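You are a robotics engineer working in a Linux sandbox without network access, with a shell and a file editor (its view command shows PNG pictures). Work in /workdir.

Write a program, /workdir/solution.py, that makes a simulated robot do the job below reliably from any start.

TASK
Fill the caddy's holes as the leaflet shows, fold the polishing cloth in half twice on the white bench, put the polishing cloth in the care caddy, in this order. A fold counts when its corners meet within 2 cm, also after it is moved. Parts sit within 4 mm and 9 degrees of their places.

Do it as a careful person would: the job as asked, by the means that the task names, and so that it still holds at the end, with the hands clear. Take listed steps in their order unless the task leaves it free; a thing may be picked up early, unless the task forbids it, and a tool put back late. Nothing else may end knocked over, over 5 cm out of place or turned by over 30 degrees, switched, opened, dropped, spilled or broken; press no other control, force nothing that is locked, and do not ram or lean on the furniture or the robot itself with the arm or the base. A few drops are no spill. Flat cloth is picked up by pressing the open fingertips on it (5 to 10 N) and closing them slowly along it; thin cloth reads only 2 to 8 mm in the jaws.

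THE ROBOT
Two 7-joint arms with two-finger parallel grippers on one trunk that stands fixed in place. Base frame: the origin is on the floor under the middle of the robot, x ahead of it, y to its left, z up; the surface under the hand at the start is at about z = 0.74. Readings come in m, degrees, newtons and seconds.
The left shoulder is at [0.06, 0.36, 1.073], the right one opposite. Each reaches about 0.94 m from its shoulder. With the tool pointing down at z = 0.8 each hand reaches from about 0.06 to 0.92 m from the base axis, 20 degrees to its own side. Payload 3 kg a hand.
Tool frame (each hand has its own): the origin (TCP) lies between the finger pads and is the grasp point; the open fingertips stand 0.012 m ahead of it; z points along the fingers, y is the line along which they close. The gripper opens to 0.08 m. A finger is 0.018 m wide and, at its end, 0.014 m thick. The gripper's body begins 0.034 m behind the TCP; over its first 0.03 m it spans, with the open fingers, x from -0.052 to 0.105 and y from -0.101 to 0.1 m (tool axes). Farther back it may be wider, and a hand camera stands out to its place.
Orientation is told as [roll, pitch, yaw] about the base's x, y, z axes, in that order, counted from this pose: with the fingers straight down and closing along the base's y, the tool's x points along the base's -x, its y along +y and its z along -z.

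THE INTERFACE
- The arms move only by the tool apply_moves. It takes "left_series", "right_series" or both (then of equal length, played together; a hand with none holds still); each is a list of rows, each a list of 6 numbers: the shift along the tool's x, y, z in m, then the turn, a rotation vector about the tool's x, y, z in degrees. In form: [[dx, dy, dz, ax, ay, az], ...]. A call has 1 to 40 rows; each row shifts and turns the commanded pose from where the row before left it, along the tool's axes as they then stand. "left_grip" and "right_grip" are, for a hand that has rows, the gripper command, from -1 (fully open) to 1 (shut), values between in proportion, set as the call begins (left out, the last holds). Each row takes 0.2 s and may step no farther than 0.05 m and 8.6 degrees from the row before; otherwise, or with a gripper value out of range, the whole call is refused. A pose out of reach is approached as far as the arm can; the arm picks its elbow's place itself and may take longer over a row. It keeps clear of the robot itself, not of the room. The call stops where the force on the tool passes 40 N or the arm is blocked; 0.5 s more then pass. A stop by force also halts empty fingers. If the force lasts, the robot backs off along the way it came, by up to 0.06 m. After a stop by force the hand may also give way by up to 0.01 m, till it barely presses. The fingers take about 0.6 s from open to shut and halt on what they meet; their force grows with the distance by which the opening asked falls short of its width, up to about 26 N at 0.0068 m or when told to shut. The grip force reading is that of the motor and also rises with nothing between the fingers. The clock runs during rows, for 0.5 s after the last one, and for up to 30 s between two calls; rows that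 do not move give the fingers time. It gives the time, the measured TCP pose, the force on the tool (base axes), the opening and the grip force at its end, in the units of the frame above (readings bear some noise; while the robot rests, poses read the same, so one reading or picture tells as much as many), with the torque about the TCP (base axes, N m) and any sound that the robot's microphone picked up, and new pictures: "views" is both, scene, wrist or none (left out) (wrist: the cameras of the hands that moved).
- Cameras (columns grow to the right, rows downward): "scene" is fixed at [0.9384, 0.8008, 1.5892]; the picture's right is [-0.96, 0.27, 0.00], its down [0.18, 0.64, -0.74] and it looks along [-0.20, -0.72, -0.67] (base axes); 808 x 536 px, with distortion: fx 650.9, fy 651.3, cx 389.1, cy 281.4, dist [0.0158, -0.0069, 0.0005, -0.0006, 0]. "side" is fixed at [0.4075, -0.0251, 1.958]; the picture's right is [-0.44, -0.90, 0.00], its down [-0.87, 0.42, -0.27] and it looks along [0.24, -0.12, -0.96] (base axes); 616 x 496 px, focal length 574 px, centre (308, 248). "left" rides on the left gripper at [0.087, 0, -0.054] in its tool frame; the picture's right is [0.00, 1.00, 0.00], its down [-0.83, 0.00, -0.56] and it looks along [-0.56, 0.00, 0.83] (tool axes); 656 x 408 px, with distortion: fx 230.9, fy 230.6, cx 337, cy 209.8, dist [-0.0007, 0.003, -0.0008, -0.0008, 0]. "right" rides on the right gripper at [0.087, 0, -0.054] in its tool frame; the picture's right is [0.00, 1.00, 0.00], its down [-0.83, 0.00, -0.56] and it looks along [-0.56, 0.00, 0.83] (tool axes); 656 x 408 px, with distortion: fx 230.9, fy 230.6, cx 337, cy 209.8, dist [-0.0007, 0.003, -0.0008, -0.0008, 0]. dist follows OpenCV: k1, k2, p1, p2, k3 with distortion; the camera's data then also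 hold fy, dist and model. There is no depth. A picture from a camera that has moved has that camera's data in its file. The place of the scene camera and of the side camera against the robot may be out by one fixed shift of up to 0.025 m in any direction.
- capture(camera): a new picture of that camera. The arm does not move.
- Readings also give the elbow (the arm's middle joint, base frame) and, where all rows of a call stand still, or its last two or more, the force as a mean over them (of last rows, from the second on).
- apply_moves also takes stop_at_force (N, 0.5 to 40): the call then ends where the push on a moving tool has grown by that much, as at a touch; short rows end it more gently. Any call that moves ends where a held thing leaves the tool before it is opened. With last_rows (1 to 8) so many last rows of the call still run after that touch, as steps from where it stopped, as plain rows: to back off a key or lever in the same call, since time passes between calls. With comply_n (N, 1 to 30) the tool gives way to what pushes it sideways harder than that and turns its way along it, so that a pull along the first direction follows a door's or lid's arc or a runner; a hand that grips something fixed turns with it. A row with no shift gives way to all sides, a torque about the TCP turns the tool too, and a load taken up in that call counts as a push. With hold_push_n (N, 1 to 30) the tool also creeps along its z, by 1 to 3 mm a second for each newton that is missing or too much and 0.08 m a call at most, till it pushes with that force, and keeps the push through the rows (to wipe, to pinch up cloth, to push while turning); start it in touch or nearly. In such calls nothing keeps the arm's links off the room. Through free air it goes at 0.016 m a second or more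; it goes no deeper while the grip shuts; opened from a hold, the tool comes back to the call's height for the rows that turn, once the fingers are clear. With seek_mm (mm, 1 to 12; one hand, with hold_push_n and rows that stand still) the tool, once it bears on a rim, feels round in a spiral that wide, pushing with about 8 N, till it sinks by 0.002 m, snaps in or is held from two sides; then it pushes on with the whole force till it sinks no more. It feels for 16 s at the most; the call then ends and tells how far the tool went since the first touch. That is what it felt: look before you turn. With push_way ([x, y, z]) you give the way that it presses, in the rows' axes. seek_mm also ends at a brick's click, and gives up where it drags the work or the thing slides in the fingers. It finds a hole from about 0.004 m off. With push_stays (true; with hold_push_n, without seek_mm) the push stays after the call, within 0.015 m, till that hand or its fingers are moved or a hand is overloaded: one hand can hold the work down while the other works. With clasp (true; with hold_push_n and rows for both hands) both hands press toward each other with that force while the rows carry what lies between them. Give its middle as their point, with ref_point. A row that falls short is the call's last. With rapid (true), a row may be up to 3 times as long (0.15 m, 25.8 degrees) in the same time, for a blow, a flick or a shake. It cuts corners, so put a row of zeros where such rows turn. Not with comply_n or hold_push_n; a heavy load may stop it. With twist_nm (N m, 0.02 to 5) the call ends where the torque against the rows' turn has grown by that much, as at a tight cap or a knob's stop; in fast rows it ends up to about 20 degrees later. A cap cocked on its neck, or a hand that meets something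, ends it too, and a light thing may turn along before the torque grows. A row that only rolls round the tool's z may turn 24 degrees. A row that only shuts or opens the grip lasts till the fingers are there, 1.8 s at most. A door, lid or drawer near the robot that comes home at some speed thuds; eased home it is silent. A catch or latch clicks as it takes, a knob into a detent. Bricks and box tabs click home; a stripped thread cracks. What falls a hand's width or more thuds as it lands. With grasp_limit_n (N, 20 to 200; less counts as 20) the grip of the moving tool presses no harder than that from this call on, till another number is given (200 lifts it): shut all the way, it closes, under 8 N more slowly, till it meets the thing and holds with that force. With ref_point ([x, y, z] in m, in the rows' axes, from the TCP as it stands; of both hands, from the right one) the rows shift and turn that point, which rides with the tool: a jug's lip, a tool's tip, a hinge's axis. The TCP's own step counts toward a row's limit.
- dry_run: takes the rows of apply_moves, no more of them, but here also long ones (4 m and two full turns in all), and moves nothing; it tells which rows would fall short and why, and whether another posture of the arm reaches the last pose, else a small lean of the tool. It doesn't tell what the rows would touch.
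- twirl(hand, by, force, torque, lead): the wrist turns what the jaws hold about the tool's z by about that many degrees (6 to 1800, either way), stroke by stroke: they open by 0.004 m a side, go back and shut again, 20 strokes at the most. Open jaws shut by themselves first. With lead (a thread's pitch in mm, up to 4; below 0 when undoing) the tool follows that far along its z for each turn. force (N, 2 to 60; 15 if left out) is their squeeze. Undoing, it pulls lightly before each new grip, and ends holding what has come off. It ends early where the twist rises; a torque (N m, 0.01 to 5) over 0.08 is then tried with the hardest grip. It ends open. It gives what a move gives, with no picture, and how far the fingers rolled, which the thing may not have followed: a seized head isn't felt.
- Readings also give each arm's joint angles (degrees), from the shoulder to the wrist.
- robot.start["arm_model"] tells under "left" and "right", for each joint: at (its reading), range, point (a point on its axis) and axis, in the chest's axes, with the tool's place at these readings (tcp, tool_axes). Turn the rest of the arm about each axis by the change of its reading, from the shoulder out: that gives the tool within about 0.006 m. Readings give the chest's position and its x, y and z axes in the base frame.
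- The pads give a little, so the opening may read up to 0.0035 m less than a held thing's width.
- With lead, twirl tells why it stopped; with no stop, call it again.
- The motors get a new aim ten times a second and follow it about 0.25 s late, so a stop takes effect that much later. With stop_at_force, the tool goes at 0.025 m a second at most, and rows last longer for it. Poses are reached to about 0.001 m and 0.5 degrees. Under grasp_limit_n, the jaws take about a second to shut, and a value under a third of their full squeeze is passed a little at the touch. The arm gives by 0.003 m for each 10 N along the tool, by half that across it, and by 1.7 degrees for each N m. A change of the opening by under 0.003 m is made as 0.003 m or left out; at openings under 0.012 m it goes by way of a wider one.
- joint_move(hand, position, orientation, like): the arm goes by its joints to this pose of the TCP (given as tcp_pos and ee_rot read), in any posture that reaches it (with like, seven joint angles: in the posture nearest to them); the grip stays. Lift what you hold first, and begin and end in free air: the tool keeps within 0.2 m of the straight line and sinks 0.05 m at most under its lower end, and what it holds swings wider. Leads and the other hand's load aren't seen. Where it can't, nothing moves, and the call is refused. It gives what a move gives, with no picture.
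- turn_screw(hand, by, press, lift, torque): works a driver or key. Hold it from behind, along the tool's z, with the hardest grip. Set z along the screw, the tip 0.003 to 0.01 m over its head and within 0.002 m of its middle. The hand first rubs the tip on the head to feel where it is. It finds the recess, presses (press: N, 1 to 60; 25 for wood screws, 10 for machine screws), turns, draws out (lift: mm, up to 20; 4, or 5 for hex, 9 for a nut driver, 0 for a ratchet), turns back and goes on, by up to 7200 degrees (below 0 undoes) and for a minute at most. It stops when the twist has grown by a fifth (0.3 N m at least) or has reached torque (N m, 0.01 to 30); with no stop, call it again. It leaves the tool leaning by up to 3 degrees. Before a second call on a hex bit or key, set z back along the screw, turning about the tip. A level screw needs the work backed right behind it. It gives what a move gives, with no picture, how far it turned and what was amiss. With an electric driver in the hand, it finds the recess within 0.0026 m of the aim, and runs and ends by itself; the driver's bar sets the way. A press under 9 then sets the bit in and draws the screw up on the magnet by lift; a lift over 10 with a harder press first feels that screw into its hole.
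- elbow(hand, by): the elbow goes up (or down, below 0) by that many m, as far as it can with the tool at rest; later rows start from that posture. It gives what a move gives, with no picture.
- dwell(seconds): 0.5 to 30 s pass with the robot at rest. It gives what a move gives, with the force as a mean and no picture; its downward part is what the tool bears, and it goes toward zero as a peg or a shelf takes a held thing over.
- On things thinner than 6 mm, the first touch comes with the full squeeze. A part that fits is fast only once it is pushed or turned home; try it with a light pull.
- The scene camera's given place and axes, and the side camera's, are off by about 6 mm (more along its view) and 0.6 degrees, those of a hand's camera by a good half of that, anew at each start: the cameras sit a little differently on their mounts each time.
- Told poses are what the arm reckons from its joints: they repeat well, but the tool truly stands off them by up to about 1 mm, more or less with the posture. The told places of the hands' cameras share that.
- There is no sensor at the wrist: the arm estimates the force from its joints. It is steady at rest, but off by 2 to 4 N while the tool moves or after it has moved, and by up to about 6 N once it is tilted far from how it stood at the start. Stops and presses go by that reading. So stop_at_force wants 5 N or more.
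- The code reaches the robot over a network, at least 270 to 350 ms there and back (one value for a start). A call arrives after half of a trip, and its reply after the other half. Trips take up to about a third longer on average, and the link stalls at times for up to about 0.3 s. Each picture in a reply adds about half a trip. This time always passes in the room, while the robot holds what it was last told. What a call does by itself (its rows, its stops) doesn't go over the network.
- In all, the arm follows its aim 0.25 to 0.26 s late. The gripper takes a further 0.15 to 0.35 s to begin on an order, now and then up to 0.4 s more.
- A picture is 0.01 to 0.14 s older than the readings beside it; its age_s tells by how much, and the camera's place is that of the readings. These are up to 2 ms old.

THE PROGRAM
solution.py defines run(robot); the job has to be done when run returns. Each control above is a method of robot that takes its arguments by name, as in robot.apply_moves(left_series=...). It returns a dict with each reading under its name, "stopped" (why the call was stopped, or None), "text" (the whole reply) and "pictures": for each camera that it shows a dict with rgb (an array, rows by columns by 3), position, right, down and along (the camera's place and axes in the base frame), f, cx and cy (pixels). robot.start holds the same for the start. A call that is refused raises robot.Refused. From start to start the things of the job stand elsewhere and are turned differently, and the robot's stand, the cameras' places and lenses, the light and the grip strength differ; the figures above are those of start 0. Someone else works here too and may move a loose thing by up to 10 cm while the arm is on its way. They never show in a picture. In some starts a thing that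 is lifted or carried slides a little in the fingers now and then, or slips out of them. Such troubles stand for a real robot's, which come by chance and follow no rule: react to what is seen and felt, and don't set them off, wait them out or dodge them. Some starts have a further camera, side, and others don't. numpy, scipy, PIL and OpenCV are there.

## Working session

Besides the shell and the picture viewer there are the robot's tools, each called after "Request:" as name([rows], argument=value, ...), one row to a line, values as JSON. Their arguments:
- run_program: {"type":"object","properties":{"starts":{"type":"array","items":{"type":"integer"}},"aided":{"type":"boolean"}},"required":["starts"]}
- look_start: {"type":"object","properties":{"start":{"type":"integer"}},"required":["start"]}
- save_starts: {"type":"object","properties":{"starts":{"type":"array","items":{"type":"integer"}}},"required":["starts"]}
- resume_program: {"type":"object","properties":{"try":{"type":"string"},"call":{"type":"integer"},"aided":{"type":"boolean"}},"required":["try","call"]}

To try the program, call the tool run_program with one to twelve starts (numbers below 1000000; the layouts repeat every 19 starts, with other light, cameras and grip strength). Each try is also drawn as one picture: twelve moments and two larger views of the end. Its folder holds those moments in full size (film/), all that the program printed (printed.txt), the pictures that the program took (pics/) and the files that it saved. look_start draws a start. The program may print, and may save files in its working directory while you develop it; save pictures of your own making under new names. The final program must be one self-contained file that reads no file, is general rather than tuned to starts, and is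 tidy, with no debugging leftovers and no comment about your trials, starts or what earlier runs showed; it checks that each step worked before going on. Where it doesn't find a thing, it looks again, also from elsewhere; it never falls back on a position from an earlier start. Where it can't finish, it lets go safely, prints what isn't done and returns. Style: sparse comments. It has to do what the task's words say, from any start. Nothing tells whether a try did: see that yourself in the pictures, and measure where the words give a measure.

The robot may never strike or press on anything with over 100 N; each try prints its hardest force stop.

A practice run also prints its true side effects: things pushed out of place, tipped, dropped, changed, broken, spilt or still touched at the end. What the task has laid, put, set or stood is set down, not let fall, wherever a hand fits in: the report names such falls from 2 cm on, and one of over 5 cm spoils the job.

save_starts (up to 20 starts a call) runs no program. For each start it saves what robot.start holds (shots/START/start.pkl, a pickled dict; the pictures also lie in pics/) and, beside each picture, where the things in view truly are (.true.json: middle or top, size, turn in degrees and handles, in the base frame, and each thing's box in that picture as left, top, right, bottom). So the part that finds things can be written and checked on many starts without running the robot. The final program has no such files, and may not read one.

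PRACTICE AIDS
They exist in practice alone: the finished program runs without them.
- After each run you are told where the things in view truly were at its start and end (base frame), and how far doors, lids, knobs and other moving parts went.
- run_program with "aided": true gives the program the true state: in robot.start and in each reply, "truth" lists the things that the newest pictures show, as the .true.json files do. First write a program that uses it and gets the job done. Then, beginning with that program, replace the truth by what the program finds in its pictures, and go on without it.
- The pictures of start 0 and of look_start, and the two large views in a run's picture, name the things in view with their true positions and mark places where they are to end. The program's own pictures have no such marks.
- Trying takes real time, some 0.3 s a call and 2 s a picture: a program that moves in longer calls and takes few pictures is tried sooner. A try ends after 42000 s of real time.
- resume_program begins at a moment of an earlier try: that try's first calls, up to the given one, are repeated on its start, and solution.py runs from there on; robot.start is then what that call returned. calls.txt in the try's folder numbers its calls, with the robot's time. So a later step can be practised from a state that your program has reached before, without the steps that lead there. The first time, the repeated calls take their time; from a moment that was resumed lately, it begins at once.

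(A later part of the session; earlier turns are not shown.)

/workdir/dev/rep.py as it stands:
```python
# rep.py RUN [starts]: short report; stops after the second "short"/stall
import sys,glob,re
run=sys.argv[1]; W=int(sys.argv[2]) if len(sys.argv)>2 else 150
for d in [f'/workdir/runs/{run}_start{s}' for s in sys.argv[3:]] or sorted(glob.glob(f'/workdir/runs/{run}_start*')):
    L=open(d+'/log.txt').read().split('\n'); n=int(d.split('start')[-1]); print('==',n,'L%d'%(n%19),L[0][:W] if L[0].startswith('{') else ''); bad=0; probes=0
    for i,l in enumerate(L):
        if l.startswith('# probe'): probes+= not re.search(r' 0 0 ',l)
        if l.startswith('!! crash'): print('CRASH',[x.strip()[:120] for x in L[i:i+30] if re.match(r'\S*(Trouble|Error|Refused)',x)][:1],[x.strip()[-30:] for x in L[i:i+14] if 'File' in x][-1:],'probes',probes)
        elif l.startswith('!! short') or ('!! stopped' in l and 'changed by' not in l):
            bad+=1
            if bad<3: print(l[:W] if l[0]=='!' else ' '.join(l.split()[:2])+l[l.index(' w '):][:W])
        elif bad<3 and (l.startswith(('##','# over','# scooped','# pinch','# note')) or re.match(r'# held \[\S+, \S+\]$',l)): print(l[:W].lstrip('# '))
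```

```bash
cd /workdir; ls runs | tail -14; python dev/rep.py 023 170
```

```text
022_start82
022_start96
023_start383
023_start384
023_start387
023_start388
023_start391
023_start392
023_start393
023_start394
023_start395
023_start396
023_start397
023_start398
== 383 L3 {'TWIST': 60, 'IRON': 0.015, 'LAND': 0.012, 'ASIDE': 0.03, 'OVERHANG4': 0.015}
flat [[-3,0],[-4,-2],[-3,0],[-1,0]]
held [2.0, 2.0]
hoist [[15,4,31],[-285,-10,24],[-290,-16,20],[0,0,23]] 0.914 0.13 D 306
strip near [[2,2,-1],[-10,-16,-6]] far [[3,0,-1],[-12,-2,-1]] over [13,25] seen [[-7,-151],[297,-145],[302,8]] 163
over [24.0, 24.0] edge err -0.8
scooped left 2.0
scooped right 2.2
scooped [[280,20,-10],[-1,17,17],[-1,-3,24],[265,18,-10]] 0.777 0.48 D 284
lifted 0.000 [[3,0,-1],[-186,-1,146],[-186,-21,153],[-12,-2,-1]] 0.896 0.33 D 245
landed [[4,2,3],[-29,-3,25],[-29,-22,33],[-11,-1,-1]] 0.779 0.25 D 51
!! short loose [([0.1, 0.2, 0.0], 0), ([-0.6, -1.6, -5.4], 0)]
fold2 [[5,4,-1],[-2,7,-1],[8,-17,1],[-10,1,-1]] 0.761 0.27 D 26
square [[15,3,0],[8,6,0],[18,-18,2],[0,0,0]] 0.761 0.27 D 26
edge 14.0 [[-9,48,-2],[-13,41,-1],[11,51,0],[-7,32,-2]] 0.76 0.27 D 26
scooped right 1.8
scooped4 [[-13,49,-11],[-12,41,6],[7,52,-7],[-11,32,-11]] 0.76 0.27 D 27
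hung [[62,2,85],[45,7,310],[52,13,283],[0,0,80]] 1.051 0.13 D 234
down [[49,-12,6],[53,113,29],[71,89,6],[0,0,5]] 0.805 0.24 D 127
END [-16.4, -22.6] [[50,-12,6],[50,128,6],[71,90,6],[0,0,5]] 0.804 0.26 D 140
clock 403.1
== 384 L4 {}
flat [[-1,-1],[-1,-1],[-1,-1],[0,-1]]
held [2.0, 2.0]
hoist [[15,5,25],[-282,-2,22],[-284,-13,19],[0,0,21]] 0.913 0.12 D 300
strip near [[0,3,-1],[-12,-17,-6]] far [[1,1,-1],[-13,-4,-1]] over [12,24] seen [[-8,-152],[293,-146],[302,6]] 116
over [23.0, 24.0] edge err 1.1
scooped left 2.0
!! short to scoop [([12.5, -26.0, 19.9], 4)]
!! short low [([-0.6, -25.9, 125.0], 4)]
CRASH ["<run_path>.Trouble: the strip's corners could not be gripped"] ['py", line 1194, in second_fold'] probes 0
== 387 L7 {'TWIST': 30, 'SPAN': 0.11, 'LEAN': 13, 'IRON': 0, 'LAND': 0.012, 'ASIDE': 0.045, 'OVERHANG': 0.02}
!! short carry polish bottle [([-0.4, 0.0, -5.2], 0)]
flat [[-1,1],[-2,-2],[4,1],[1,1]]
held [2.2, 2.0]
!! short hoist [([-1.5, 0.0, -4.9], 0), ([0.3, 0.3, -3.0], 0)]
hoist [[16,5,24],[-281,5,25],[-282,-14,20],[0,0,21]] 0.913 0.13 D 299
strip near [[1,2,-2],[-12,-18,-8]] far [[2,0,-1],[-13,-5,-1]] over [13,26] seen [[-15,-140],[299,-144],[302,8]] 115
over [25.0, 28.0] edge err -0.0
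scooped left 2.0
scooped right 2.2
scooped [[277,21,-9],[-2,15,19],[-2,-7,27],[263,15,-9]] 0.777 0.49 D 283
lifted 0.000 [[1,0,-1],[-189,-4,146],[-189,-26,154],[-14,-5,-1]] 0.896 0.34 D 247
landed [[0,0,5],[-28,-3,28],[-28,-25,36],[-14,-5,0]] 0.778 0.26 D 49
fold2 [[3,0,-1],[-1,-2,0],[4,-22,1],[-12,-5,-1]] 0.763 0.27 D 23
square [[15,5,0],[11,3,1],[16,-17,2],[0,0,0]] 0.763 0.27 D 23
edge 16.0 [[-15,33,-3],[-13,29,1],[4,33,1],[-10,18,-2]] 0.76 0.27 D 21
scooped right 3.6
scooped4 [[-8,34,11],[-5,29,13],[0,33,0],[-4,18,3]] 0.764 0.27 D 18
hung [[0,16,312],[4,11,313],[5,15,299],[0,0,304]] 1.054 0.1 D 18
down [[-15,1,34],[-11,6,34],[-17,4,22],[0,0,26]] 0.786 0.18 D 18
END [-28.0, -3.0] [[-16,-5,6],[-18,1,6],[-21,16,8],[0,0,6]] 0.783 0.2 D 26
clock 401.7
== 388 L8 {'SPAN': 0.122, 'PULL': -0.025, 'LEAN': 8, 'LAND': 0.006, 'ASIDE': 0.015, 'OVERHANG4': 0.021, 'ROLL': 24}
down polish w 0.0234 61.1 J [21, 62, 16, 62, -37, 40, -134] !! stopped in row 1 (right hand): the force on the tool passed its limit at 40 N (the readings are from after the stop); 
flat [[-2,0],[-1,0],[3,0],[0,0]]
held [2.2, 1.9]
!! short hoist [([-0.8, 0.2, -3.1], 0), ([-0.3, 0.0, -6.9], 0)]
hoist [[15,5,28],[-282,-14,18],[-288,-21,16],[0,0,24]] 0.909 0.13 D 304
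strip near [[-5,0,-1],[-18,-23,-6]] far [[2,0,-1],[-15,-3,-1]] over [11,24] seen [[-12,-158],[291,-149],[297,2]] 237
over [19.0, 24.0] edge err 0.8
== 391 L11 {'TWIST': 0, 'IRON': 0, 'ASIDE': 0.03, 'GAP': 0.011}
carry polish w 0.0 63.8 J [22, 34, 8, 98, -6, 48, 8] !! stopped in row 3 (right hand): the held thing left the tool; the commanded pose is now the measured one 
CRASH ['<run_path>.Trouble: the brush did not go into its hole'] ['lution.py", line 1009, in stow'] probes 36
flat [[-1,0],[-1,-1],[0,-1],[1,0]]
held [2.3, 2.2]
hoist [[14,6,20],[-287,8,24],[-283,-4,20],[0,0,22]] 0.914 0.1 D 301
strip near [[0,3,-1],[-13,-18,-6]] far [[0,0,-1],[-14,-6,-1]] over [9,22] seen [[-9,-153],[299,-145],[303,8]] 173
over [21.0, 22.0] edge err 1.6
scooped left 1.9
scooped right 2.8
scooped [[288,19,-9],[-2,18,2],[-1,-6,17],[274,13,-9]] 0.767 0.51 D 291
!! short lift [([-65.6, -0.2, -75.6], 0), ([-66.8, -0.9, -84.1], 0)]
lifted 0.000 [[5,3,-1],[-274,5,54],[-273,-19,70],[-9,-3,-1]] 0.811 0.48 D 288
== 392 L12 {'TWIST': 60, 'PULL': -0.025, 'IRON': 0.04, 'OVERHANG': 0.016, 'GAP': 0.006, 'OVERHANG4': 0.015, 'GAP4': 0.004}
flat [[-2,1],[-1,0],[-1,0],[1,1]]
held [2.0, 1.9]
hoist [[16,4,32],[-282,-5,21],[-289,-14,19],[0,0,25]] 0.913 0.12 D 306
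strip near [[1,2,-1],[-13,-18,-6]] far [[1,0,-1],[-15,-4,-1]] over [6,20] seen [[-14,-156],[299,-145],[302,8]] 117
over [21.0, 20.0] edge err 1.7
scooped left 2.0
scooped right 2.2
scooped [[280,17,-10],[0,16,13],[0,-6,19],[264,14,-10]] 0.775 0.5 D 282
!! short lift [([-68.1, 0.4, -52.7], 0), ([-66.8, 0.1, -50.9], 0)]
lifted -0.025 [[4,1,-1],[-247,-1,90],[-247,-23,95],[-12,-3,-1]] 0.844 0.44 D 270
arc l w 0.002 331.9 J [-114, -27, 150, 126, -155, -33, 107] !! stopped in row 1 (left hand): the arm was blocked (arm near the other arm); the commanded pose is now the measur
== 393 L13 {'TWIST': 30, 'SPAN': 0.11, 'LEAN': 13, 'IRON': 0, 'LAND': 0.012, 'ASIDE': 0.045, 'OVERHANG': 0.02}
flat [[-1,-1],[-1,-1],[-1,0],[1,0]]
held [1.9, 1.9]
!! short hoist [([-0.9, -2.5, -5.0], 0), ([-0.5, -1.7, -4.7], 0)]
hoist [[16,5,23],[-282,9,23],[-281,-7,19],[0,0,21]] 0.913 0.12 D 298
strip near [[0,3,-1],[-13,-16,-6]] far [[1,1,-1],[-15,-3,-1]] over [11,24] seen [[-12,-153],[299,-142],[302,9]] 177
over [23.0, 18.0] edge err 0.9
scooped left 1.9
scooped right 2.2
scooped [[278,22,-10],[0,17,16],[0,-4,25],[263,18,-10]] 0.776 0.49 D 281
lifted 0.000 [[1,0,-1],[-188,-3,144],[-188,-24,152],[-14,-5,-1]] 0.895 0.34 D 244
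landed [[5,0,-1],[-26,-2,27],[-26,-23,36],[-10,-4,-2]] 0.778 0.26 D 53
fold2 [[6,-1,-1],[2,-3,1],[6,-22,0],[-10,-5,-1]] 0.761 0.27 D 23
square [[16,4,0],[12,2,2],[16,-17,1],[0,0,0]] 0.761 0.27 D 23
edge 17.0 [[-19,33,-4],[-17,29,0],[1,34,0],[-14,18,-3]] 0.76 0.27 D 22
scooped right 3.2
scooped4 [[-9,34,14],[-6,30,16],[0,36,3],[-5,18,7]] 0.77 0.26 D 19
hung [[-2,16,316],[3,11,316],[2,18,301],[0,0,309]] 1.057 0.1 D 20
down [[17,1,38],[9,-3,39],[16,-3,24],[0,0,32]] 0.78 0.22 D 18
END [-18.8, 5.9] [[17,5,6],[13,-3,7],[16,-20,8],[0,0,6]] 0.769 0.24 D 26
clock 403.5
== 394 L14 {'SPAN': 0.122, 'PULL': -0.025, 'LEAN': 8, 'LAND': 0.006, 'ASIDE': 0.015, 'OVERHANG4': 0.021, 'ROLL': 24}
flat [[0,0],[5,1],[-1,1],[0,1]]
held [2.2, 1.8]
hoist [[19,12,26],[-281,20,26],[-299,20,40],[0,0,23]] 0.91 0.13 D 318
!! short lay [([-0.9, 110.8, 101.6], 45), ([0.2, 100.5, 90.8], 0)]
!! short lay [([0.6, 0.2, -69.9], 0), ([0.5, -0.5, -82.0], 0)]
strip near [[5,3,-25],[9,-10,-43]] far [[20,-35,-1],[5,-35,-1]] over [21,17] seen [[16,-84],[291,-38],[277,40]] 177
over [28.9, -539.4] edge err 0.6
scooped left 2.9
scooped right 0.0
scooped [[257,23,-9],[-46,11,-5],[-31,8,-52],[242,23,-9]] 0.786 0.28 D 303
CRASH ["<run_path>.Trouble: the strip's corners could not be gripped"] ['py", line 1194, in second_fold'] probes 0
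== 395 L15 {'TWIST': 60, 'IRON': 0.015, 'LAND': 0.012, 'ASIDE': 0.03, 'OVERHANG4': 0.015}
flat [[1,-2],[-2,-1],[-2,-1],[-1,-2]]
held [2.0, 2.0]
hoist [[15,6,31],[-286,-1,25],[-290,-13,21],[0,0,24]] 0.915 0.12 D 306
strip near [[0,4,-1],[-12,-14,-6]] far [[2,2,-1],[-13,-1,-1]] over [9,21] seen [[-10,-151],[298,-143],[301,7]] 190
over [21.0, 22.0] edge err 1.3
scooped left 2.0
scooped right 2.4
scooped [[281,21,-11],[-1,19,10],[-1,-1,19],[266,18,-11]] 0.777 0.49 D 284
lifted 0.000 [[4,3,-1],[-188,2,140],[-188,-18,148],[-11,0,-1]] 0.896 0.35 D 244
landed [[-1,6,3],[-25,0,20],[-25,-19,28],[-15,2,-1]] 0.779 0.25 D 43
!! short loose [([-1.1, 1.4, -2.5], 0), ([-2.6, -1.2, -5.7], 1)]
fold2 [[0,7,-1],[-9,7,1],[2,-14,2],[-15,2,-1]] 0.762 0.27 D 24
square [[15,5,0],[6,5,2],[17,-16,3],[0,0,0]] 0.762 0.27 D 24
edge 9.0 [[-2,50,-1],[-4,41,1],[16,42,2],[-1,34,-1]] 0.758 0.27 D 20
edge 14.3 [[-8,49,-2],[-10,40,1],[10,42,2],[-7,33,-1]] 0.758 0.27 D 20
scooped right 3.2
scooped4 [[-4,49,6],[-2,40,13],[5,43,-2],[-5,32,1]] 0.765 0.26 D 18
hung [[-2,16,307],[9,7,312],[10,10,294],[0,0,303]] 1.053 0.09 D 19
down [[15,3,23],[7,-7,32],[4,-17,21],[0,0,22]] 0.779 0.21 D 23
END [0.8, 9.1] [[16,1,6],[12,0,8],[10,-18,10],[0,0,6]] 0.774 0.23 D 21
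clock 438.4
== 396 L16 {}
flat [[-2,0],[-2,-1],[-2,0],[-1,-1]]
flat [[-2,0],[-2,0],[-2,-1],[-1,-2]]
held [1.8, 1.8]
!! short hoist [([-1.3, 4.0, -3.0], 26), ([-1.0, -1.3, -4.3], 0)]
hoist [[16,6,22],[-282,15,24],[-282,-5,19],[0,0,21]] 0.913 0.1 D 298
!! short lay [([-1.4, 161.1, 145.5], 19), ([-0.8, 159.6, 142.9], 0)]
CRASH ["<run_path>.Trouble: the strip's corners could not be gripped"] ['py", line 1194, in second_fold'] probes 0
== 397 L17 {'TWIST': 0, 'IRON': 0, 'ASIDE': 0.03, 'GAP': 0.011}
carry red w 0.0 179.2 J [39, 31, -4, 111, -56, 59, -46] !! stopped in row 3 (right hand): the held thing left the tool; the commanded pose is now the measured one 
CRASH ['<run_path>.Trouble: no way was found to grip the red crayon'] ['olution.py", line 888, in plan'] probes 0
flat [[0,-1],[0,0],[-1,-1],[2,-1]]
held [2.1, 2.0]
hoist [[14,5,20],[-286,7,23],[-283,-6,20],[0,0,23]] 0.913 0.09 D 300
strip near [[-1,3,-1],[-14,-17,-5]] far [[1,1,-1],[-13,-4,-1]] over [5,18] seen [[-11,-152],[294,-148],[301,4]] 228
over [19.0, 20.0] edge err 3.9
scooped left 2.2
scooped right 2.2
scooped [[284,19,-9],[0,20,6],[0,-3,18],[269,14,-9]] 0.778 0.49 D 286
!! short lift [([-43.9, 1.3, -25.1], 1), ([-31.0, -0.8, -9.1], 0)]
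lifted 0.000 [[3,2,-1],[-225,2,108],[-225,-20,120],[-12,-4,-1]] 0.889 0.38 D 259
== 398 L18 {'TWIST': 60, 'PULL': -0.025, 'IRON': 0.04, 'OVERHANG': 0.016, 'GAP': 0.006, 'OVERHANG4': 0.015, 'GAP4': 0.004}
flat [[0,-1],[1,0],[2,-5],[1,0]]
held [2.2, 2.2]
!! short hoist [([-1.3, 2.5, -2.7], 14), ([0.1, 0.0, -3.5], 0)]
hoist [[14,5,22],[-287,4,22],[-288,-7,19],[0,0,22]] 0.912 0.11 D 302
!! short lay [([-0.6, 158.5, 144.5], 22), ([0.4, 155.5, 138.6], 0)]
CRASH ["<run_path>.Trouble: the strip's corners could not be gripped"] ['py", line 1194, in second_fold'] probes 0
```

```bash
cd /workdir; for s in 392 384 388 395; do echo == $s; grep -E '^  (lay|apart|strip|to scoop|low|scoop|upright|lift|arc|loose) ' runs/023_start$s/log.txt | sed -E 's/ F \[[^]]*\]//; s/ w [0-9.]+ [0-9.]+//; s/ +/ /g' | awk '{k=$1 $2 $3; if(k!=p && l!="") print l; p=k; l=$0} END{print l}' | cut -c1-170 | head -34; done
```

```text
== 392
 lay l [0.5813, -0.0106, 0.7593] [-0.2, -0.1, -179.9] J [20, 45, 16, 104, -20, 34, -132] 
 lay r [0.3174, -0.0104, 0.762] [-0.3, -9.9, 0.0] J [68, 24, -16, 149, -30, 3, 83] 
 lay l [0.5831, -0.0097, 0.7604] [-0.2, -0.1, -179.9] J [20, 45, 16, 103, -20, 35, -132] 
 lay r [0.3171, -0.0102, 0.7619] [-0.3, -9.9, 0.0] J [68, 24, -16, 148, -30, 3, 83] 
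 lay l [0.5826, -0.0088, 0.9001] [-0.2, -0.1, -179.9] J [15, 29, 22, 106, -14, 47, -136] 
 lay r [0.3167, -0.0112, 0.9025] [-0.3, -9.8, 0.0] J [64, -3, -10, 153, -20, 26, 72] 
 apart l [0.5229, 0.2708, 0.9798] [-0.1, -0.2, -90.0] J [0, -6, 10, 140, 2, 46, -80] 
 apart r [0.4166, -0.111, 1.0016] [0.2, 0.0, 90.0] J [76, -18, -40, 145, -15, 50, -44] 
 strip l [0.5233, 0.2707, 0.9797] [-0.1, -0.1, -90.3] J [0, -6, 10, 140, 2, 46, -81] 
 strip l [0.4983, 0.48, 1.0601] [0.2, -0.3, -59.7] J [-12, -15, -3, 137, -1, 58, -75] 
 strip r [0.4506, 0.0756, 1.0] [-0.1, 19.9, 90.3] J [83, 23, -35, 102, -1, 74, -42] 
 strip r [0.3911, -0.2143, 1.0001] [0.0, -0.2, 89.7] J [66, -37, -43, 156, -29, 56, -43] 
 to scoop l [0.3, 0.1011, 0.8496] [28.1, 0.2, -90.0] J [-34, -26, 112, 168, 58, -5, -67] 
 low l [0.313, 0.1018, 0.7467] [28.0, -0.1, -90.0] J [-85, -37, 154, 163, 25, -27, -39] 
 scoop l [0.336, 0.1006, 0.7733] [27.9, 0.0, -90.0] J [-80, -33, 142, 164, 17, -22, -37] 
 scoop l [0.3271, 0.1011, 0.7698] [28.0, 0.0, -90.0] J [-79, -34, 143, 164, 18, -23, -36] 
 scoop l [0.3198, 0.1009, 0.7658] [27.9, 0.0, -90.0] J [-78, -34, 144, 165, 18, -24, -35] 
 scoop l [0.3116, 0.1007, 0.7607] [27.9, 0.0, -90.0] J [-77, -36, 145, 165, 19, -24, -33] 
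 scoop l [0.3118, 0.1007, 0.7608] [27.9, 0.0, -90.0] J [-77, -36, 145, 165, 19, -24, -33] 
 scoop l [0.3115, 0.1007, 0.7612] [28.0, 0.0, -90.0] J [-77, -35, 145, 165, 19, -24, -33] 
 upright l [0.3168, 0.1005, 0.7661] [0.1, 0.0, -90.1] J [-97, -40, 131, 135, -115, -33, 71] 
 to scoop r [0.3001, -0.0173, 0.8508] [-28.2, -8.8, 94.7] J [63, 6, -12, 152, -102, 14, 58] 
 low r [0.3138, -0.0185, 0.7455] [-28.4, -8.6, 94.9] J [59, 26, -6, 140, -130, 17, 90] 
 scoop r [0.3357, -0.0165, 0.7734] [-28.4, -8.6, 94.9] J [58, 23, -9, 140, -126, 14, 82] 
 scoop r [0.328, -0.0173, 0.7696] [-28.7, -9.0, 94.9] J [58, 23, -8, 140, -128, 15, 85] 
 scoop r [0.3198, -0.0166, 0.7653] [-28.2, -8.8, 94.5] J [58, 23, -7, 141, -127, 15, 85] 
 scoop r [0.3115, -0.0171, 0.7612] [-28.2, -8.8, 94.5] J [60, 24, -8, 141, -127, 16, 87] 
 scoop r [0.3114, -0.0172, 0.7612] [-28.2, -8.8, 94.5] J [60, 24, -8, 141, -127, 16, 87] 
 upright r [0.3168, -0.0172, 0.7664] [-0.2, -10.2, 90.2] J [62, 34, -22, 128, -122, -23, 79] 
 lift l [0.344, 0.1011, 0.8338] [-0.2, 0.0, -90.0] J [-114, -27, 150, 126, -155, -33, 107] 
 lift r [0.3453, -0.0173, 0.8354] [0.0, -9.7, 90.3] J [67, 30, -29, 121, -138, -33, 96] 
 arc l [0.3437, 0.1008, 0.8339] [-0.2, 0.1, -90.0] J [-114, -27, 150, 126, -155, -33, 107] !! stopped in row 1 (left hand): the arm was blocked (arm near the other arm); 
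 arc r [0.3457, -0.0179, 0.8357] [0.0, -9.7, 90.2] J [68, 30, -30, 121, -138, -33, 96] !! stopped in row 1 (left hand): the arm was blocked (arm near the other arm); the 
 loose l [0.3437, 0.1008, 0.834] [-0.2, 0.1, -90.0] J [-114, -27, 150, 126, -155, -33, 107] 
== 384
 lay l [0.7295, -0.0107, 0.7607] [-0.2, 0.1, -179.9] J [3, 76, 47, 59, -53, 64, -132] 
 lay r [0.466, -0.0116, 0.762] [-0.2, -10.0, 0.0] J [52, 32, -10, 132, -10, 10, 52] 
 lay l [0.7304, -0.0104, 0.762] [-0.1, 0.1, -179.8] J [3, 76, 47, 59, -53, 64, -132] 
 lay r [0.4649, -0.01, 0.7621] [-0.2, -10.0, 0.0] J [52, 32, -10, 132, -9, 10, 53] 
 lay l [0.7304, -0.0092, 0.9014] [-0.1, 0.0, -179.8] J [-1, 64, 54, 63, -49, 74, -132] 
 lay r [0.4654, -0.011, 0.9021] [-0.2, -9.9, 0.0] J [53, 11, -11, 135, -10, 27, 51] 
 apart l [0.6714, 0.2705, 0.9806] [0.1, 0.1, -90.1] J [-42, 29, 56, 108, -28, 58, -64] 
 apart r [0.566, -0.1106, 1.0015] [0.0, -0.1, 90.2] J [39, 7, -14, 120, 2, 53, -66] 
 strip l [0.6716, 0.2707, 0.9804] [0.0, 0.1, -90.4] J [-42, 29, 56, 108, -28, 58, -64] 
 strip l [0.4988, 0.4794, 1.0591] [-0.2, -0.2, -60.1] J [-68, -23, 49, 136, 20, 61, -91] 
 strip r [0.599, 0.0749, 0.9997] [0.0, 20.2, 89.6] J [51, 40, -12, 70, -8, 84, -47] 
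 strip r [0.5429, -0.2159, 0.9997] [0.0, 0.0, 90.1] J [34, -2, -18, 133, -1, 50, -73] 
 to scoop l [0.4478, 0.0999, 0.851] [27.9, -0.1, -90.0] J [-83, -24, 133, 153, 41, -8, -76] 
 low l [0.4611, 0.1009, 0.7447] [28.0, 0.0, -89.9] J [-112, -39, 157, 146, 21, -22, -58] 
 scoop l [0.4832, 0.0991, 0.7748] [28.0, 0.0, -89.9] J [-109, -36, 151, 146, 14, -17, -55] 
 scoop l [0.4748, 0.1001, 0.7687] [28.0, 0.0, -90.4] J [-109, -36, 151, 147, 14, -19, -55] 
 scoop l [0.4674, 0.1001, 0.7661] [28.0, 0.0, -89.9] J [-108, -36, 151, 148, 15, -19, -54] 
 scoop l [0.4588, 0.1002, 0.7617] [28.0, 0.0, -89.9] J [-107, -37, 152, 148, 15, -20, -53] 
 upright l [0.464, 0.1001, 0.7672] [0.1, 0.1, -90.2] J [-115, -30, 153, 137, 39, 21, -85] 
 to scoop r [0.4603, -0.0441, 0.8706] [-24.7, -7.9, 94.0] J [74, 16, -41, 146, -43, -5, -12] 
 low r [0.4602, -0.044, 0.8707] [-24.6, -7.9, 94.1] J [73, 16, -40, 146, -43, -5, -12] 
 scoop r [0.4602, -0.044, 0.8706] [-24.6, -7.9, 94.1] J [73, 16, -40, 146, -43, -5, -12] 
 upright r [0.4644, -0.0443, 0.8748] [0.1, -10.1, 90.0] J [16, 12, 21, 139, 10, 24, -62] 
== 388
 lay l [0.6793, 0.105, 0.7613] [-0.2, 0.0, 179.7] J [12, 48, 11, 96, -14, 38, -149] 
 lay r [0.4157, 0.1052, 0.7616] [0.1, -7.9, 0.0] J [68, 37, -13, 120, 4, 19, 53] 
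 lay l [0.6792, 0.105, 0.7613] [-0.3, 0.0, 179.8] J [12, 48, 11, 96, -14, 38, -149] 
 lay r [0.4157, 0.1053, 0.7614] [0.1, -7.9, 0.0] J [68, 37, -13, 120, 4, 19, 53] 
 lay l [0.6784, 0.1058, 0.9004] [-0.3, -0.1, 179.7] J [10, 33, 14, 99, -10, 50, -152] 
 lay r [0.415, 0.1048, 0.901] [0.0, -7.9, 0.1] J [73, 19, -20, 123, 0, 34, 55] 
 apart l [0.6187, 0.3855, 0.9799] [0.1, 0.0, -89.7] J [-1, 8, -1, 123, 0, 49, -92] 
 apart r [0.5155, 0.0049, 1.0014] [0.1, 0.3, 90.0] J [55, 11, -17, 116, 4, 54, -54] 
 strip l [0.6187, 0.3856, 0.98] [0.1, 0.0, -89.9] J [-1, 8, -1, 123, 0, 49, -93] 
 strip l [0.4999, 0.48, 1.059] [-0.1, -0.2, -60.2] J [-8, -15, -7, 137, -2, 58, -74] 
 strip r [0.5285, 0.1675, 1.0007] [-0.1, 19.7, 90.0] J [62, 46, -16, 60, -1, 90, -41] 
 strip r [0.4909, -0.1016, 1.0005] [0.0, 0.1, 90.2] J [55, -3, -24, 133, -2, 50, -58] 
 to scoop l [0.4001, 0.2208, 0.8488] [23.9, 0.2, -89.5] J [-72, -18, 96, 172, -26, -17, -37] 
 low l [0.3981, 0.2203, 0.7732] [24.1, -0.3, -90.1] J [-120, -29, 150, 167, 0, -33, -53] 
 scoop l [0.4345, 0.2208, 0.7716] [23.8, 0.1, -90.1] J [-120, -31, 145, 162, -9, -29, -49] 
 scoop l [0.4261, 0.2211, 0.7684] [23.9, 0.1, -90.2] J [-119, -32, 145, 163, -9, -31, -48] 
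 scoop l [0.4182, 0.2203, 0.7639] [23.8, 0.2, -90.2] J [-118, -33, 146, 164, -8, -32, -47] 
 scoop l [0.413, 0.2199, 0.7633] [23.9, 0.1, -89.7] J [-120, -32, 149, 164, -3, -32, -51] 
 scoop l [0.4129, 0.22, 0.7634] [23.9, 0.1, -89.7] J [-120, -32, 149, 164, -3, -32, -51] 
 upright l [0.4146, 0.2238, 0.7669] [7.6, 0.2, -89.7] J [-150, -20, 163, 157, -45, -5, -30] 
 to scoop r [0.4006, 0.0968, 0.8489] [-24.2, -7.2, 93.0] J [86, 25, -33, 134, -28, 5, -6] 
 low r [0.412, 0.0979, 0.7429] [-24.2, -7.3, 93.2] J [82, 44, -30, 127, -26, -7, -3] 
 scoop r [0.4346, 0.0977, 0.7721] [-24.2, -7.3, 93.2] J [77, 39, -28, 127, -28, -3, -6] 
 scoop r [0.4263, 0.0977, 0.7681] [-24.2, -7.4, 93.6] J [78, 40, -28, 128, -28, -4, -5] 
 scoop r [0.4183, 0.0973, 0.7643] [-24.2, -7.4, 93.2] J [80, 40, -29, 128, -27, -5, -4] 
 scoop r [0.4103, 0.0973, 0.7607] [-24.2, -7.4, 93.2] J [82, 41, -30, 129, -27, -5, -3] 
 scoop r [0.4104, 0.0973, 0.7608] [-24.2, -7.4, 93.2] J [82, 41, -30, 129, -27, -5, -3] 
 upright r [0.4142, 0.0972, 0.7656] [-0.1, -7.6, 90.1] J [33, 36, 17, 123, -16, 17, -29] 
 lift l [0.4149, 0.2235, 0.7668] [7.6, 0.3, -89.8] J [-150, -20, 163, 157, -45, -5, -30] 
 lift r [0.423, 0.0965, 0.7764] [0.1, -8.1, 90.1] J [31, 36, 18, 122, -15, 18, -31] 
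 arc l [0.4165, 0.2252, 0.768] [7.6, 0.2, -89.8] J [-151, -20, 164, 157, -45, -5, -30] 
 arc r [0.436, 0.097, 0.7873] [0.1, -8.1, 90.1] J [29, 35, 19, 121, -14, 20, -32] 
 loose l [0.4165, 0.2252, 0.768] [7.4, 0.7, -89.7] J [-151, -20, 164, 157, -45, -4, -30] 
 loose r [0.4361, 0.0968, 0.7872] [0.1, -8.1, 90.0] J [29, 35, 19, 121, -14, 20, -32] 
== 395
 lay l [0.6295, 0.0645, 0.7606] [-0.2, -0.3, 179.9] J [14, 45, 14, 103, -18, 35, -142] 
 lay r [0.365, 0.065, 0.7623] [0.0, -9.7, -0.1] J [86, 34, -26, 133, 25, 13, 42] 
 lay l [0.6301, 0.0659, 0.7613] [-0.1, 0.0, -179.8] J [14, 44, 14, 104, -18, 34, -142] 
 lay r [0.3645, 0.0649, 0.7629] [-0.2, -10.1, 0.0] J [87, 34, -26, 133, 24, 13, 42] 
 lay l [0.6305, 0.0655, 0.9006] [-0.1, 0.0, -179.8] J [10, 29, 19, 106, -13, 47, -144] 
 lay r [0.3653, 0.0652, 0.9029] [-0.3, -10.1, 0.0] J [105, 14, -49, 137, 4, 29, 55] 
 apart l [0.5706, 0.3453, 0.9808] [-0.2, -0.2, -90.1] J [-4, 1, 6, 132, 0, 47, -89] 
 apart r [0.4651, -0.0353, 1.0019] [0.4, 0.1, 90.1] J [130, -13, -90, 129, -16, 53, -40] 
 strip l [0.5707, 0.3452, 0.9808] [-0.2, -0.1, -90.2] J [-4, 1, 6, 132, 0, 47, -89] 
 strip l [0.4996, 0.4802, 1.0594] [0.3, 0.2, -59.8] J [-13, -15, -2, 137, -1, 58, -74] 
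 strip r [0.4994, 0.1504, 1.0004] [0.1, 19.9, 89.9] J [86, 48, -52, 73, 21, 88, -52] 
 strip r [0.4416, -0.1407, 1.0003] [-0.1, -0.2, 90.0] J [148, 26, -119, 143, 29, 54, -82] 
 to scoop l [0.3483, 0.1728, 0.8524] [28.0, -0.2, -90.0] J [1, -4, 26, 162, -111, 12, 47] 
 low l [0.3608, 0.1753, 0.7452] [27.9, -0.2, -90.0] J [4, 23, 24, 153, -135, 28, 67] 
 scoop l [0.3826, 0.174, 0.7743] [28.1, 0.2, -90.0] J [3, 18, 22, 152, -130, 23, 61] 
 scoop l [0.3754, 0.1744, 0.77] [28.1, 0.2, -90.0] J [4, 18, 23, 153, -130, 24, 62] 
 scoop l [0.3667, 0.175, 0.7655] [27.9, -0.2, -90.0] J [3, 19, 23, 154, -132, 25, 65] 
 scoop l [0.3592, 0.1742, 0.7611] [27.8, -0.2, -90.0] J [4, 19, 24, 154, -132, 26, 66] 
 scoop l [0.3595, 0.1738, 0.7624] [28.0, -0.3, -90.0] J [4, 19, 24, 154, -133, 26, 66] 
 upright l [0.3643, 0.1737, 0.7667] [0.1, 0.3, -90.0] J [-4, 20, 24, 156, -56, 10, -17] 
 to scoop r [0.3481, 0.0551, 0.8489] [-28.6, -8.7, 95.0] J [117, 31, -45, 144, 57, -5, -71] 
 low r [0.3606, 0.0567, 0.7465] [-28.1, -8.8, 94.7] J [82, 41, -12, 137, 45, -21, -64] 
 scoop r [0.3829, 0.0566, 0.774] [-28.4, -8.5, 94.8] J [84, 38, -18, 137, 46, -17, -67] 
 scoop r [0.3759, 0.0563, 0.7697] [-28.4, -9.2, 94.7] J [83, 38, -15, 138, 45, -19, -66] 
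 scoop r [0.3668, 0.0558, 0.7652] [-28.4, -8.7, 94.7] J [84, 38, -16, 138, 46, -19, -66] 
 scoop r [0.3588, 0.0564, 0.76] [-28.4, -8.7, 94.7] J [85, 39, -15, 138, 46, -20, -65] 
 scoop r [0.3591, 0.0567, 0.7605] [-28.4, -8.8, 94.7] J [85, 39, -15, 138, 46, -20, -65] 
 upright r [0.364, 0.0574, 0.7665] [-0.2, -10.0, 90.0] J [63, 29, -5, 134, 42, 11, -72] 
 lift l [0.4357, 0.1739, 0.8862] [0.0, 0.1, -90.0] J [-70, 15, 92, 151, -29, 32, -43] 
 lift r [0.4364, 0.0547, 0.8856] [0.3, -9.9, 89.8] J [66, 17, -19, 129, 25, 29, -63] 
 arc l [0.5986, 0.1721, 0.7661] [0.1, 0.0, -90.1] J [-23, 45, 40, 117, -50, 36, -38] 
 arc r [0.5989, 0.0566, 0.769] [0.0, -10.6, 89.9] J [50, 48, -14, 97, 35, 34, -78] 
 loose l [0.5989, 0.1715, 0.7668] [-0.1, 0.0, -90.1] J [-23, 45, 40, 117, -50, 37, -38] 
 loose r [0.6005, 0.0573, 0.7711] [0.0, -10.6, 89.9] J [50, 48, -14, 97, 34, 34, -78] 
```

```bash
cd /workdir; cat dev/e17.py | head -120; for d in runs/022_*; do echo $d; grep -E '^#' $d/log.txt | cut -c1-170 | head -4; done
```

```text
ZT = 0.7535; FLAT = 0.7415; H = list(HANDS)
SW = [(0, 0.135), (0.02, 0.118), (0.045, 0.098), (0.07, 0.075), (0.095, 0.05), (0.118, 0.026), (0.135, 0.012), (0.145, 0.008)]
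def mi(v): return str(np.round(np.asarray(v) * 1000).astype(int).tolist()).replace(' ', '')
def corners(): return np.array(DBG.T['polishing cloth']['own_corners'])
def spread(C): return max(norm(a - c) for a in C for c in C)
def rep(tag, al, i=0):
    C = corners(); T = DBG.T['polishing cloth']; L('##', tag, mi((C - at(C[i], .741)) @ about(Z, al)), T['top_z'], T['lies_open'], 'D', mi(spread(C)))
def pair(c, phi, half): return {'left': (c + heading(phi) * half, ori(phi - 180)), 'right': (c - heading(phi) * half, ori(phi))}
def tip(p, R): return p - TIP * R[:, 2], R
def rolled(hand, al, rho, ln): return about(heading(al + 90), -rho) @ ori(al + (90 if hand == 'right' else -90), ln)
class E(Filler):
    def seq(s, P, tag, **k):
        DBG.tag = tag; ok = s.follow({h: [p[h] for p in P] for h in P[0]}, **k)
        if not ok: L('!! short', tag, (s.reading['stopped'] or '')[:70], [mi(s.pose(h)[0] - P[-1][h][0]) for h in P[0]], [round(angle_between(s.pose(h)[1], P[-1][h][1])) for h in P[0]])
        return ok
    def pinch(s, goals, W=.04, F=7):
        hs = list(goals)
        s.seq([{h: (at(p, .8), R) for h, (p, R) in goals.items()}], 'over', grip=W); s.seq([{h: (at(p, .7545), R) for h, (p, R) in goals.items()}], 'down', step=.02)
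        DBG.tag = 'pinch'; s.rest(hs, 3, hold_push_n=F)
        for f in (.7, .4): s.rest(hs, 1, grip=W * f, hold_push_n=F)
        s.rest(hs, 4, grip=0, hold_push_n=F, views='wrist'); L('# held', [round(s.width(h) * 1000, 1) for h in hs])
        return all(s.width(h) > .0013 for h in hs)
    def peek(s, tag, c, yaw, z=.96):
        DBG.tag = tag; s.follow({'right': sweep('right', s.pose('right'), (at(c - heading(yaw) * .06, z), ori(yaw, -5)))[1:] + [(at(c - heading(yaw) * .06, z), ori(yaw, -5))] * 2}, grip=.08, views='wrist')
    def fold1(s, A, al, V):
        C = corners(); a, b = (C[0] + C[3]) / 2, (C[1] + C[2]) / 2; phi = bearing(a - b); c = (a + b) / 2 + heading(phi - 90) * V['bias']
        d, w = heading(al), heading(al - 90); P = pair(at(c, .92), phi, .14)
        s.park('left'); s.travel('right', *P['right'], grip=.04); s.travel('left', *P['left'], grip=.04)
        if not s.pinch(pair(c, phi, .131)): return
        G = A + d * .154 + w * (.134 - .145); c2 = G - w * .02
        P = [pair(at(c, ZT + z), phi, .131) for z in (.015, .04, .075, .11, .145, .16)]
        P += [pair(at(c + (c2 - c) * u, ZT + .16), phi + (al - phi) * u, .131) for u in np.linspace(0, 1, int(abs(al - phi) / 7) + 2)[1:]]
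        s.seq(P + P[-1:] * 3, 'hoist', views='wrist'); s.seq([pair(at(G + w * u, ZT + z), al, .131) for u, z in SW], 'lay')
        s.rest(H, 3, grip=.05); s.shift(H, Z * .08, step=.02); s.shift(H, Z * .06)
        pl, pr = s.pose('left')[0], s.pose('right')[0]
        s.seq([{'left': (pl + l, ori(al - 180 + t)), 'right': (pr + r, ori(al + t))} for l, r, t in (([0, .08, .02], [0, -.08, .02], 10), ([-.02, .2, .05], [.02, -.12, .04], 50), ([-.06, .28, .08], [.08, -.1, .06], 90))], 'apart')
        s.peek('strip', A + d * .15 + w * .07, al + 90); rep('fold1', al, 3); return True
    def scoop(s, hand, y, al, V, ln):
        R = rolled(hand, al, V['rho'], ln); n = R[:, 1] * np.sign(R[:, 1] @ heading(al)); W = .08; u0 = V['u']
        T = lambda u, z, w: {hand: tip(np.array([s.edge + u0 + u, y + (u0 + u) * np.tan(np.radians(al)), FLAT + z]) + n * w / 2, R)}
        DBG.tag = 'to scoop'; goal = T(-.04, .1, W)[hand]; s.seq([{hand: g} for g in sweep(hand, s.pose(hand), goal)[1:]], 'to scoop', grip=W)
        s.seq([T(-.04, .03, W), T(-.03, -.005, W), T(-.018, -.026, W)], 'low', step=.015, views='wrist')
        s.seq([T(-.001, -.025, W), T(0, V['up'], W)], 'scoop', step=.005, views='wrist')
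        for w in (.062, .044, .026): s.seq([T(0, V['up'], w)], 'part', step=.004, grip=w)
        s.rest([hand], 1, grip=.013); s.rest([hand], 3, grip=0, views='wrist')
        L('# scooped', round(s.width(hand) * 1000, 1), np.round(s.reading[hand + '_joint angles']).astype(int).tolist())
        return s.pose(hand)[0] + TIP * R[:, 2]
    def fold2(s, al, V):
        C = corners(); d, l = heading(al), heading(al + 90); near, end = [1, 2], [0, 3]
        L('## over', mi(s.edge - C[near, 0]), mi(C[near, 2] - .741))
        E0 = at(d * (C[end].mean(0) @ d - .303) + l * (C[near].mean(0) @ l), 0); RP = ori(al + 90, 3)
        cl = E0 - l * V['lat'] + d * (V['pin'] - .007); p = E0 - l * .013
        s.seq([{'right': (at(cl - l * .02, .9), RP)}], 'wait', grip=V['W'])
        for k in range(2):
            if s.pinch({'right': (cl, RP)}, V['W']): break
            s.rest(['right'], 2, grip=V['W']); s.shift(['right'], Z * .03); cl = cl - l * .005 + d * .004
        else: return
        j = s.scoop('left', p[1] + (s.edge - p[0]) * d[1] / d[0], al, V, V['ln']); C = corners()
        ins = {'left': (j - E0) @ d, 'right': V['pin'] - .007 + V['W'] / 2}; L('## tips', mi((C[near] - j) @ about(Z, al)), mi(ins['left']))
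        if s.width('left') < .0006: return
        def P(E, z, th, r):
            t = d * np.cos(np.radians(th)) + Z * np.sin(np.radians(th)); o = {}
            for h, R, off, low in (('right', RP, V['lat'] - .002, .012), ('left', rolled('left', al, r, V['ln']), .013, .007)):
                p = at(E, FLAT + z) - l * off - t * ins[h]; p[2] = max(p[2], FLAT + low); o[h] = tip(p, R)
            return o
        s.seq([P(E0 + d * u, z, th, r * V['rho'] / 30) for u, z, th, r in [(.003, .03, 155, 30), (.01, .07, 135, 22), (.025, .11, 120, 12), (.05, .14, 108, 4), (.085, .15, 97, 0)]], 'lift', step=.02, views='wrist')
        rep('up', al, 3); E = at(corners()[end].mean(0), 0); L('## far', mi((E - E0) @ about(Z, al))); E = E - d * V['short']
        way = [(-.125, .14, 80), (-.09, .122, 65), (-.065, .102, 55), (-.042, .078, 42), (-.024, .054, 28), (-.011, .03, 15), (-.003, .014, 5), (0, .007, 0)]
        s.seq([P(E + d * u, z, th, V['land'] * k / 7) for k, (u, z, th) in enumerate(way)], 'arc', step=.02, views='wrist'); rep('laid', al, 3)
        if V['sw']: s.seq([P(E + d * .012, .007, 0, V['land'])], 'loose', step=.004, grip=.024); s.seq([P(E + d * .05, .007, 0, V['land'])], 'iron', step=.01)
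        else: s.seq([P(E + d * .028, .007, 0, V['land'])], 'loose', step=.007, grip=.056)
        s.shift(H, Z * .08, step=.02); s.shift(H, Z * .06); s.park('left')
        s.peek('square', E - d * .06 - l * .06, al + 90, .93); rep('fold2', al, 3); return spread(corners()) < .045
    def turn(s, al, V):
        c = at(corners().mean(0), 0); d, l = heading(al), heading(al + 90); a = V['diag']
        p = c - d * .045 - l * .045 + heading(al + 180 + a) * .047; yaw = al + 90 + a - 180 * (a > 20); turn = 90 + V['more'] - al
        goal = np.array([s.edge - V['v4'], s.ycorner, 0]); q = goal + about(Z, turn) @ (p - c)
        s.seq([{'right': g} for g in sweep('right', s.pose('right'), (at(p, .8), ori(yaw)))[1:]], 'over', grip=.08); s.seq([{'right': (at(p, .762), ori(yaw))}], 'down', step=.02)
        s.rest(['right'], 5, hold_push_n=V['F'], views='wrist'); rep('pressed', al, 3); z = s.pose('right')[0][2]; DBG.tag = 'turn'
        mid = p + (q - p) * .3
        s.follow({'right': [(at(mid, z), ori(yaw + turn))]}, step=.008, turn=4, hold_push_n=V['F'], views='wrist'); rep('turned', al + turn, 3)
        s.follow({'right': [(at(q, s.pose('right')[0][2]), ori(yaw + turn))]}, step=.008, turn=4, hold_push_n=V['F'])
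        s.shift(['right'], Z * .08, step=.02); s.peek('edge', goal + [.06, -.06, 0], 90, .93); rep('dragged', al + turn, 3); L('## at', mi(corners().mean(0) - at(goal, .741))); return spread(corners()) < .045
    def move(s, V):
        off = V['off']; j = s.scoop('right', corners()[:, 1].mean() - off, 0, V, 0); L('## tips', mi(corners() - j))
        if s.width('right') < .001: return
        s.seq([{'right': tip(j + [u, 0, z], rolled('right', 0, r, 0))} for u, z, r in [(.005, .025, 26), (.02, .06, 20), (.05, .1, 12), (.07, .135, 4), (.08, .17, 0), (.08, .3, 0)]], 'hang', step=.025, views='both'); rep('hung', 0, 3)
        t = DBG.T['care caddyT']; c = np.array(t['top']); yw = wrap(t['yaw'] + 90 - 45) + 45; row = heading(yw); R = ori(yw); d = -R[:, 1]; n = .125
        G = c + row * (.075 - off - .005) - d * (.075 - .02)
        s.seq([{'right': g} for g in sweep('right', s.pose('right'), (at(G + d * n, 1.04), R))[1:]] + [{'right': (at(G + d * n, .95), R)}] * 3, 'carry', step=.03, views='wrist')
        s.seq([{'right': tip(at(G + d * n * (1 - u / .145), .7475 + max(.007, z * n / .131)), R)} for u, z in SW], 'tray', step=.02, views='wrist'); rep('down', yw, 3)
        s.rest(['right'], 3, grip=.04); s.shift(['right'], Z * .08, step=.02); s.peek('end', c, yw, .96); rep('moved', yw, 3); L('## centre', mi((np.array(DBG.T['polishing cloth']['centre']) - c) @ about(Z, yw)))
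D = dict(al=18, v=.028, bias=.0015, pin=.026, lat=.130, W=.04, ln=6, rho=30, u=-.012, up=.003, short=.012, land=0, sw=1, diag=0, more=0, F=6, v4=.026, off=.04)
VAR = [{}, dict(sw=0, diag=45, off=.025, rho=25), dict(al=22, pin=.03, lat=.135, land=-15, bias=.0005, more=10, F=9), dict(al=15, v=.025, W=.046, pin=.03, diag=45, sw=0, land=15, ln=3, off=.06), dict(bias=.0025, lat=.125, u=-.009, F=4, off=.03, v4=.03), dict(al=20, v=.032, rho=25, ln=10, diag=20, more=15, v4=.032, off=.03)]
def run(robot):
    try:
        no = int(os.getcwd().split('start')[-1]); V = {**D, **VAR[no // 19 % 6]}; L(VAR[no // 19 % 6]); s = E(robot); DBG.tag = 'start'; DBG.see(robot.start); DBG.tag = 'survey'
        s.look(SURVEY); s.edge = DBG.T['white benchT']['top'][0] - .35; hy = DBG.true('holder')['centre'][1]; s.ycorner = hy + .27
        s.peek('flat', corners().mean(0) - Y * .05, 90, 1.02); rep('flat', 0)
        if s.fold1(np.array([s.edge - V['v'] + .0035, hy + .29, 0]), V['al'], V) and s.fold2(V['al'], V) and s.turn(V['al'], V): s.move(V)
    except Exception: L('!! crash', traceback.format_exc())
runs/022_start1
## flat [[0,0,0],[-29,-301,0],[273,-335,0],[301,-35,0]] 0.743 1.0 D 432
# held [2.0, 2.0]
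## fold1 [[10,8,0],[-292,10,0],[-300,0,-3],[0,0,0]] 0.756 0.53 D 310
## over [20,24] [0,-3]
runs/022_start101
## flat [[0,0,0],[15,-302,0],[319,-292,0],[303,9,0]] 0.743 1.0 D 432
# held [1.9, 1.9]
## fold1 [[10,8,0],[-292,11,-2],[-299,0,-4],[0,0,0]] 0.756 0.53 D 309
## over [24,27] [-2,-4]
runs/022_start20
## flat [[0,0,0],[-29,-301,0],[273,-335,0],[301,-35,0]] 0.743 1.0 D 432
# held [2.2, 1.9]
## fold1 [[9,10,0],[-294,12,1],[-298,6,-1],[0,0,0]] 0.755 0.53 D 307
## over [17,19] [1,-1]
runs/022_start25
## flat [[0,0,0],[15,-302,0],[319,-292,0],[303,9,0]] 0.743 1.0 D 432
# held [1.9, 1.9]
## fold1 [[10,9,0],[-293,11,0],[-299,2,-2],[0,0,0]] 0.756 0.54 D 310
## over [19,22] [0,-2]
runs/022_start39
## flat [[0,0,0],[-29,-301,0],[273,-335,0],[301,-35,0]] 0.743 1.0 D 432
# held [1.8, 1.8]
## fold1 [[10,9,0],[-293,8,0],[-298,1,-1],[0,0,0]] 0.755 0.53 D 309
## over [19,21] [0,-1]
runs/022_start44
## flat [[0,0,0],[15,-302,0],[319,-292,0],[303,9,0]] 0.743 1.0 D 432
# held [1.9, 1.9]
## fold1 [[9,8,0],[-295,9,0],[-301,2,-1],[0,0,0]] 0.755 0.53 D 310
## over [19,22] [0,-1]
runs/022_start58
## flat [[0,0,0],[-29,-301,0],[273,-335,0],[301,-35,0]] 0.743 1.0 D 432
# held [2.0, 1.9]
## fold1 [[10,9,0],[-293,11,0],[-300,2,-2],[0,0,0]] 0.756 0.53 D 309
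## over [17,21] [0,-2]
runs/022_start6
## flat [[0,0,0],[15,-302,0],[319,-292,0],[303,9,0]] 0.743 1.0 D 432
# held [1.9, 1.9]
## fold1 [[8,9,0],[-295,10,1],[-300,2,-2],[0,0,0]] 0.755 0.53 D 308
## over [19,21] [1,-2]
runs/022_start63
## flat [[0,0,0],[15,-302,0],[319,-292,0],[303,9,0]] 0.743 1.0 D 432
# held [2.1, 2.1]
## fold1 [[8,9,0],[-296,10,1],[-300,6,-1],[0,0,0]] 0.755 0.53 D 307
## over [15,18] [1,-1]
runs/022_start77
## flat [[0,0,0],[-29,-301,0],[273,-335,0],[301,-35,0]] 0.743 1.0 D 432
# held [2.1, 2.0]
## fold1 [[9,10,0],[-294,10,1],[-298,4,-2],[0,0,0]] 0.756 0.53 D 308
## over [19,21] [1,-2]
runs/022_start82
## flat [[0,0,0],[15,-302,0],[319,-292,0],[303,9,0]] 0.743 1.0 D 432
# held [2.1, 2.0]
## fold1 [[10,8,0],[-293,11,0],[-297,4,-2],[0,0,0]] 0.756 0.53 D 307
## over [19,21] [0,-2]
runs/022_start96
## flat [[0,0,0],[-29,-300,0],[273,-335,0],[301,-35,0]] 0.743 1.0 D 432
# held [1.8, 1.8]
## fold1 [[10,7,0],[-293,9,1],[-297,1,-2],[0,0,0]] 0.755 0.53 D 307
## over [21,22] [1,-2]
```

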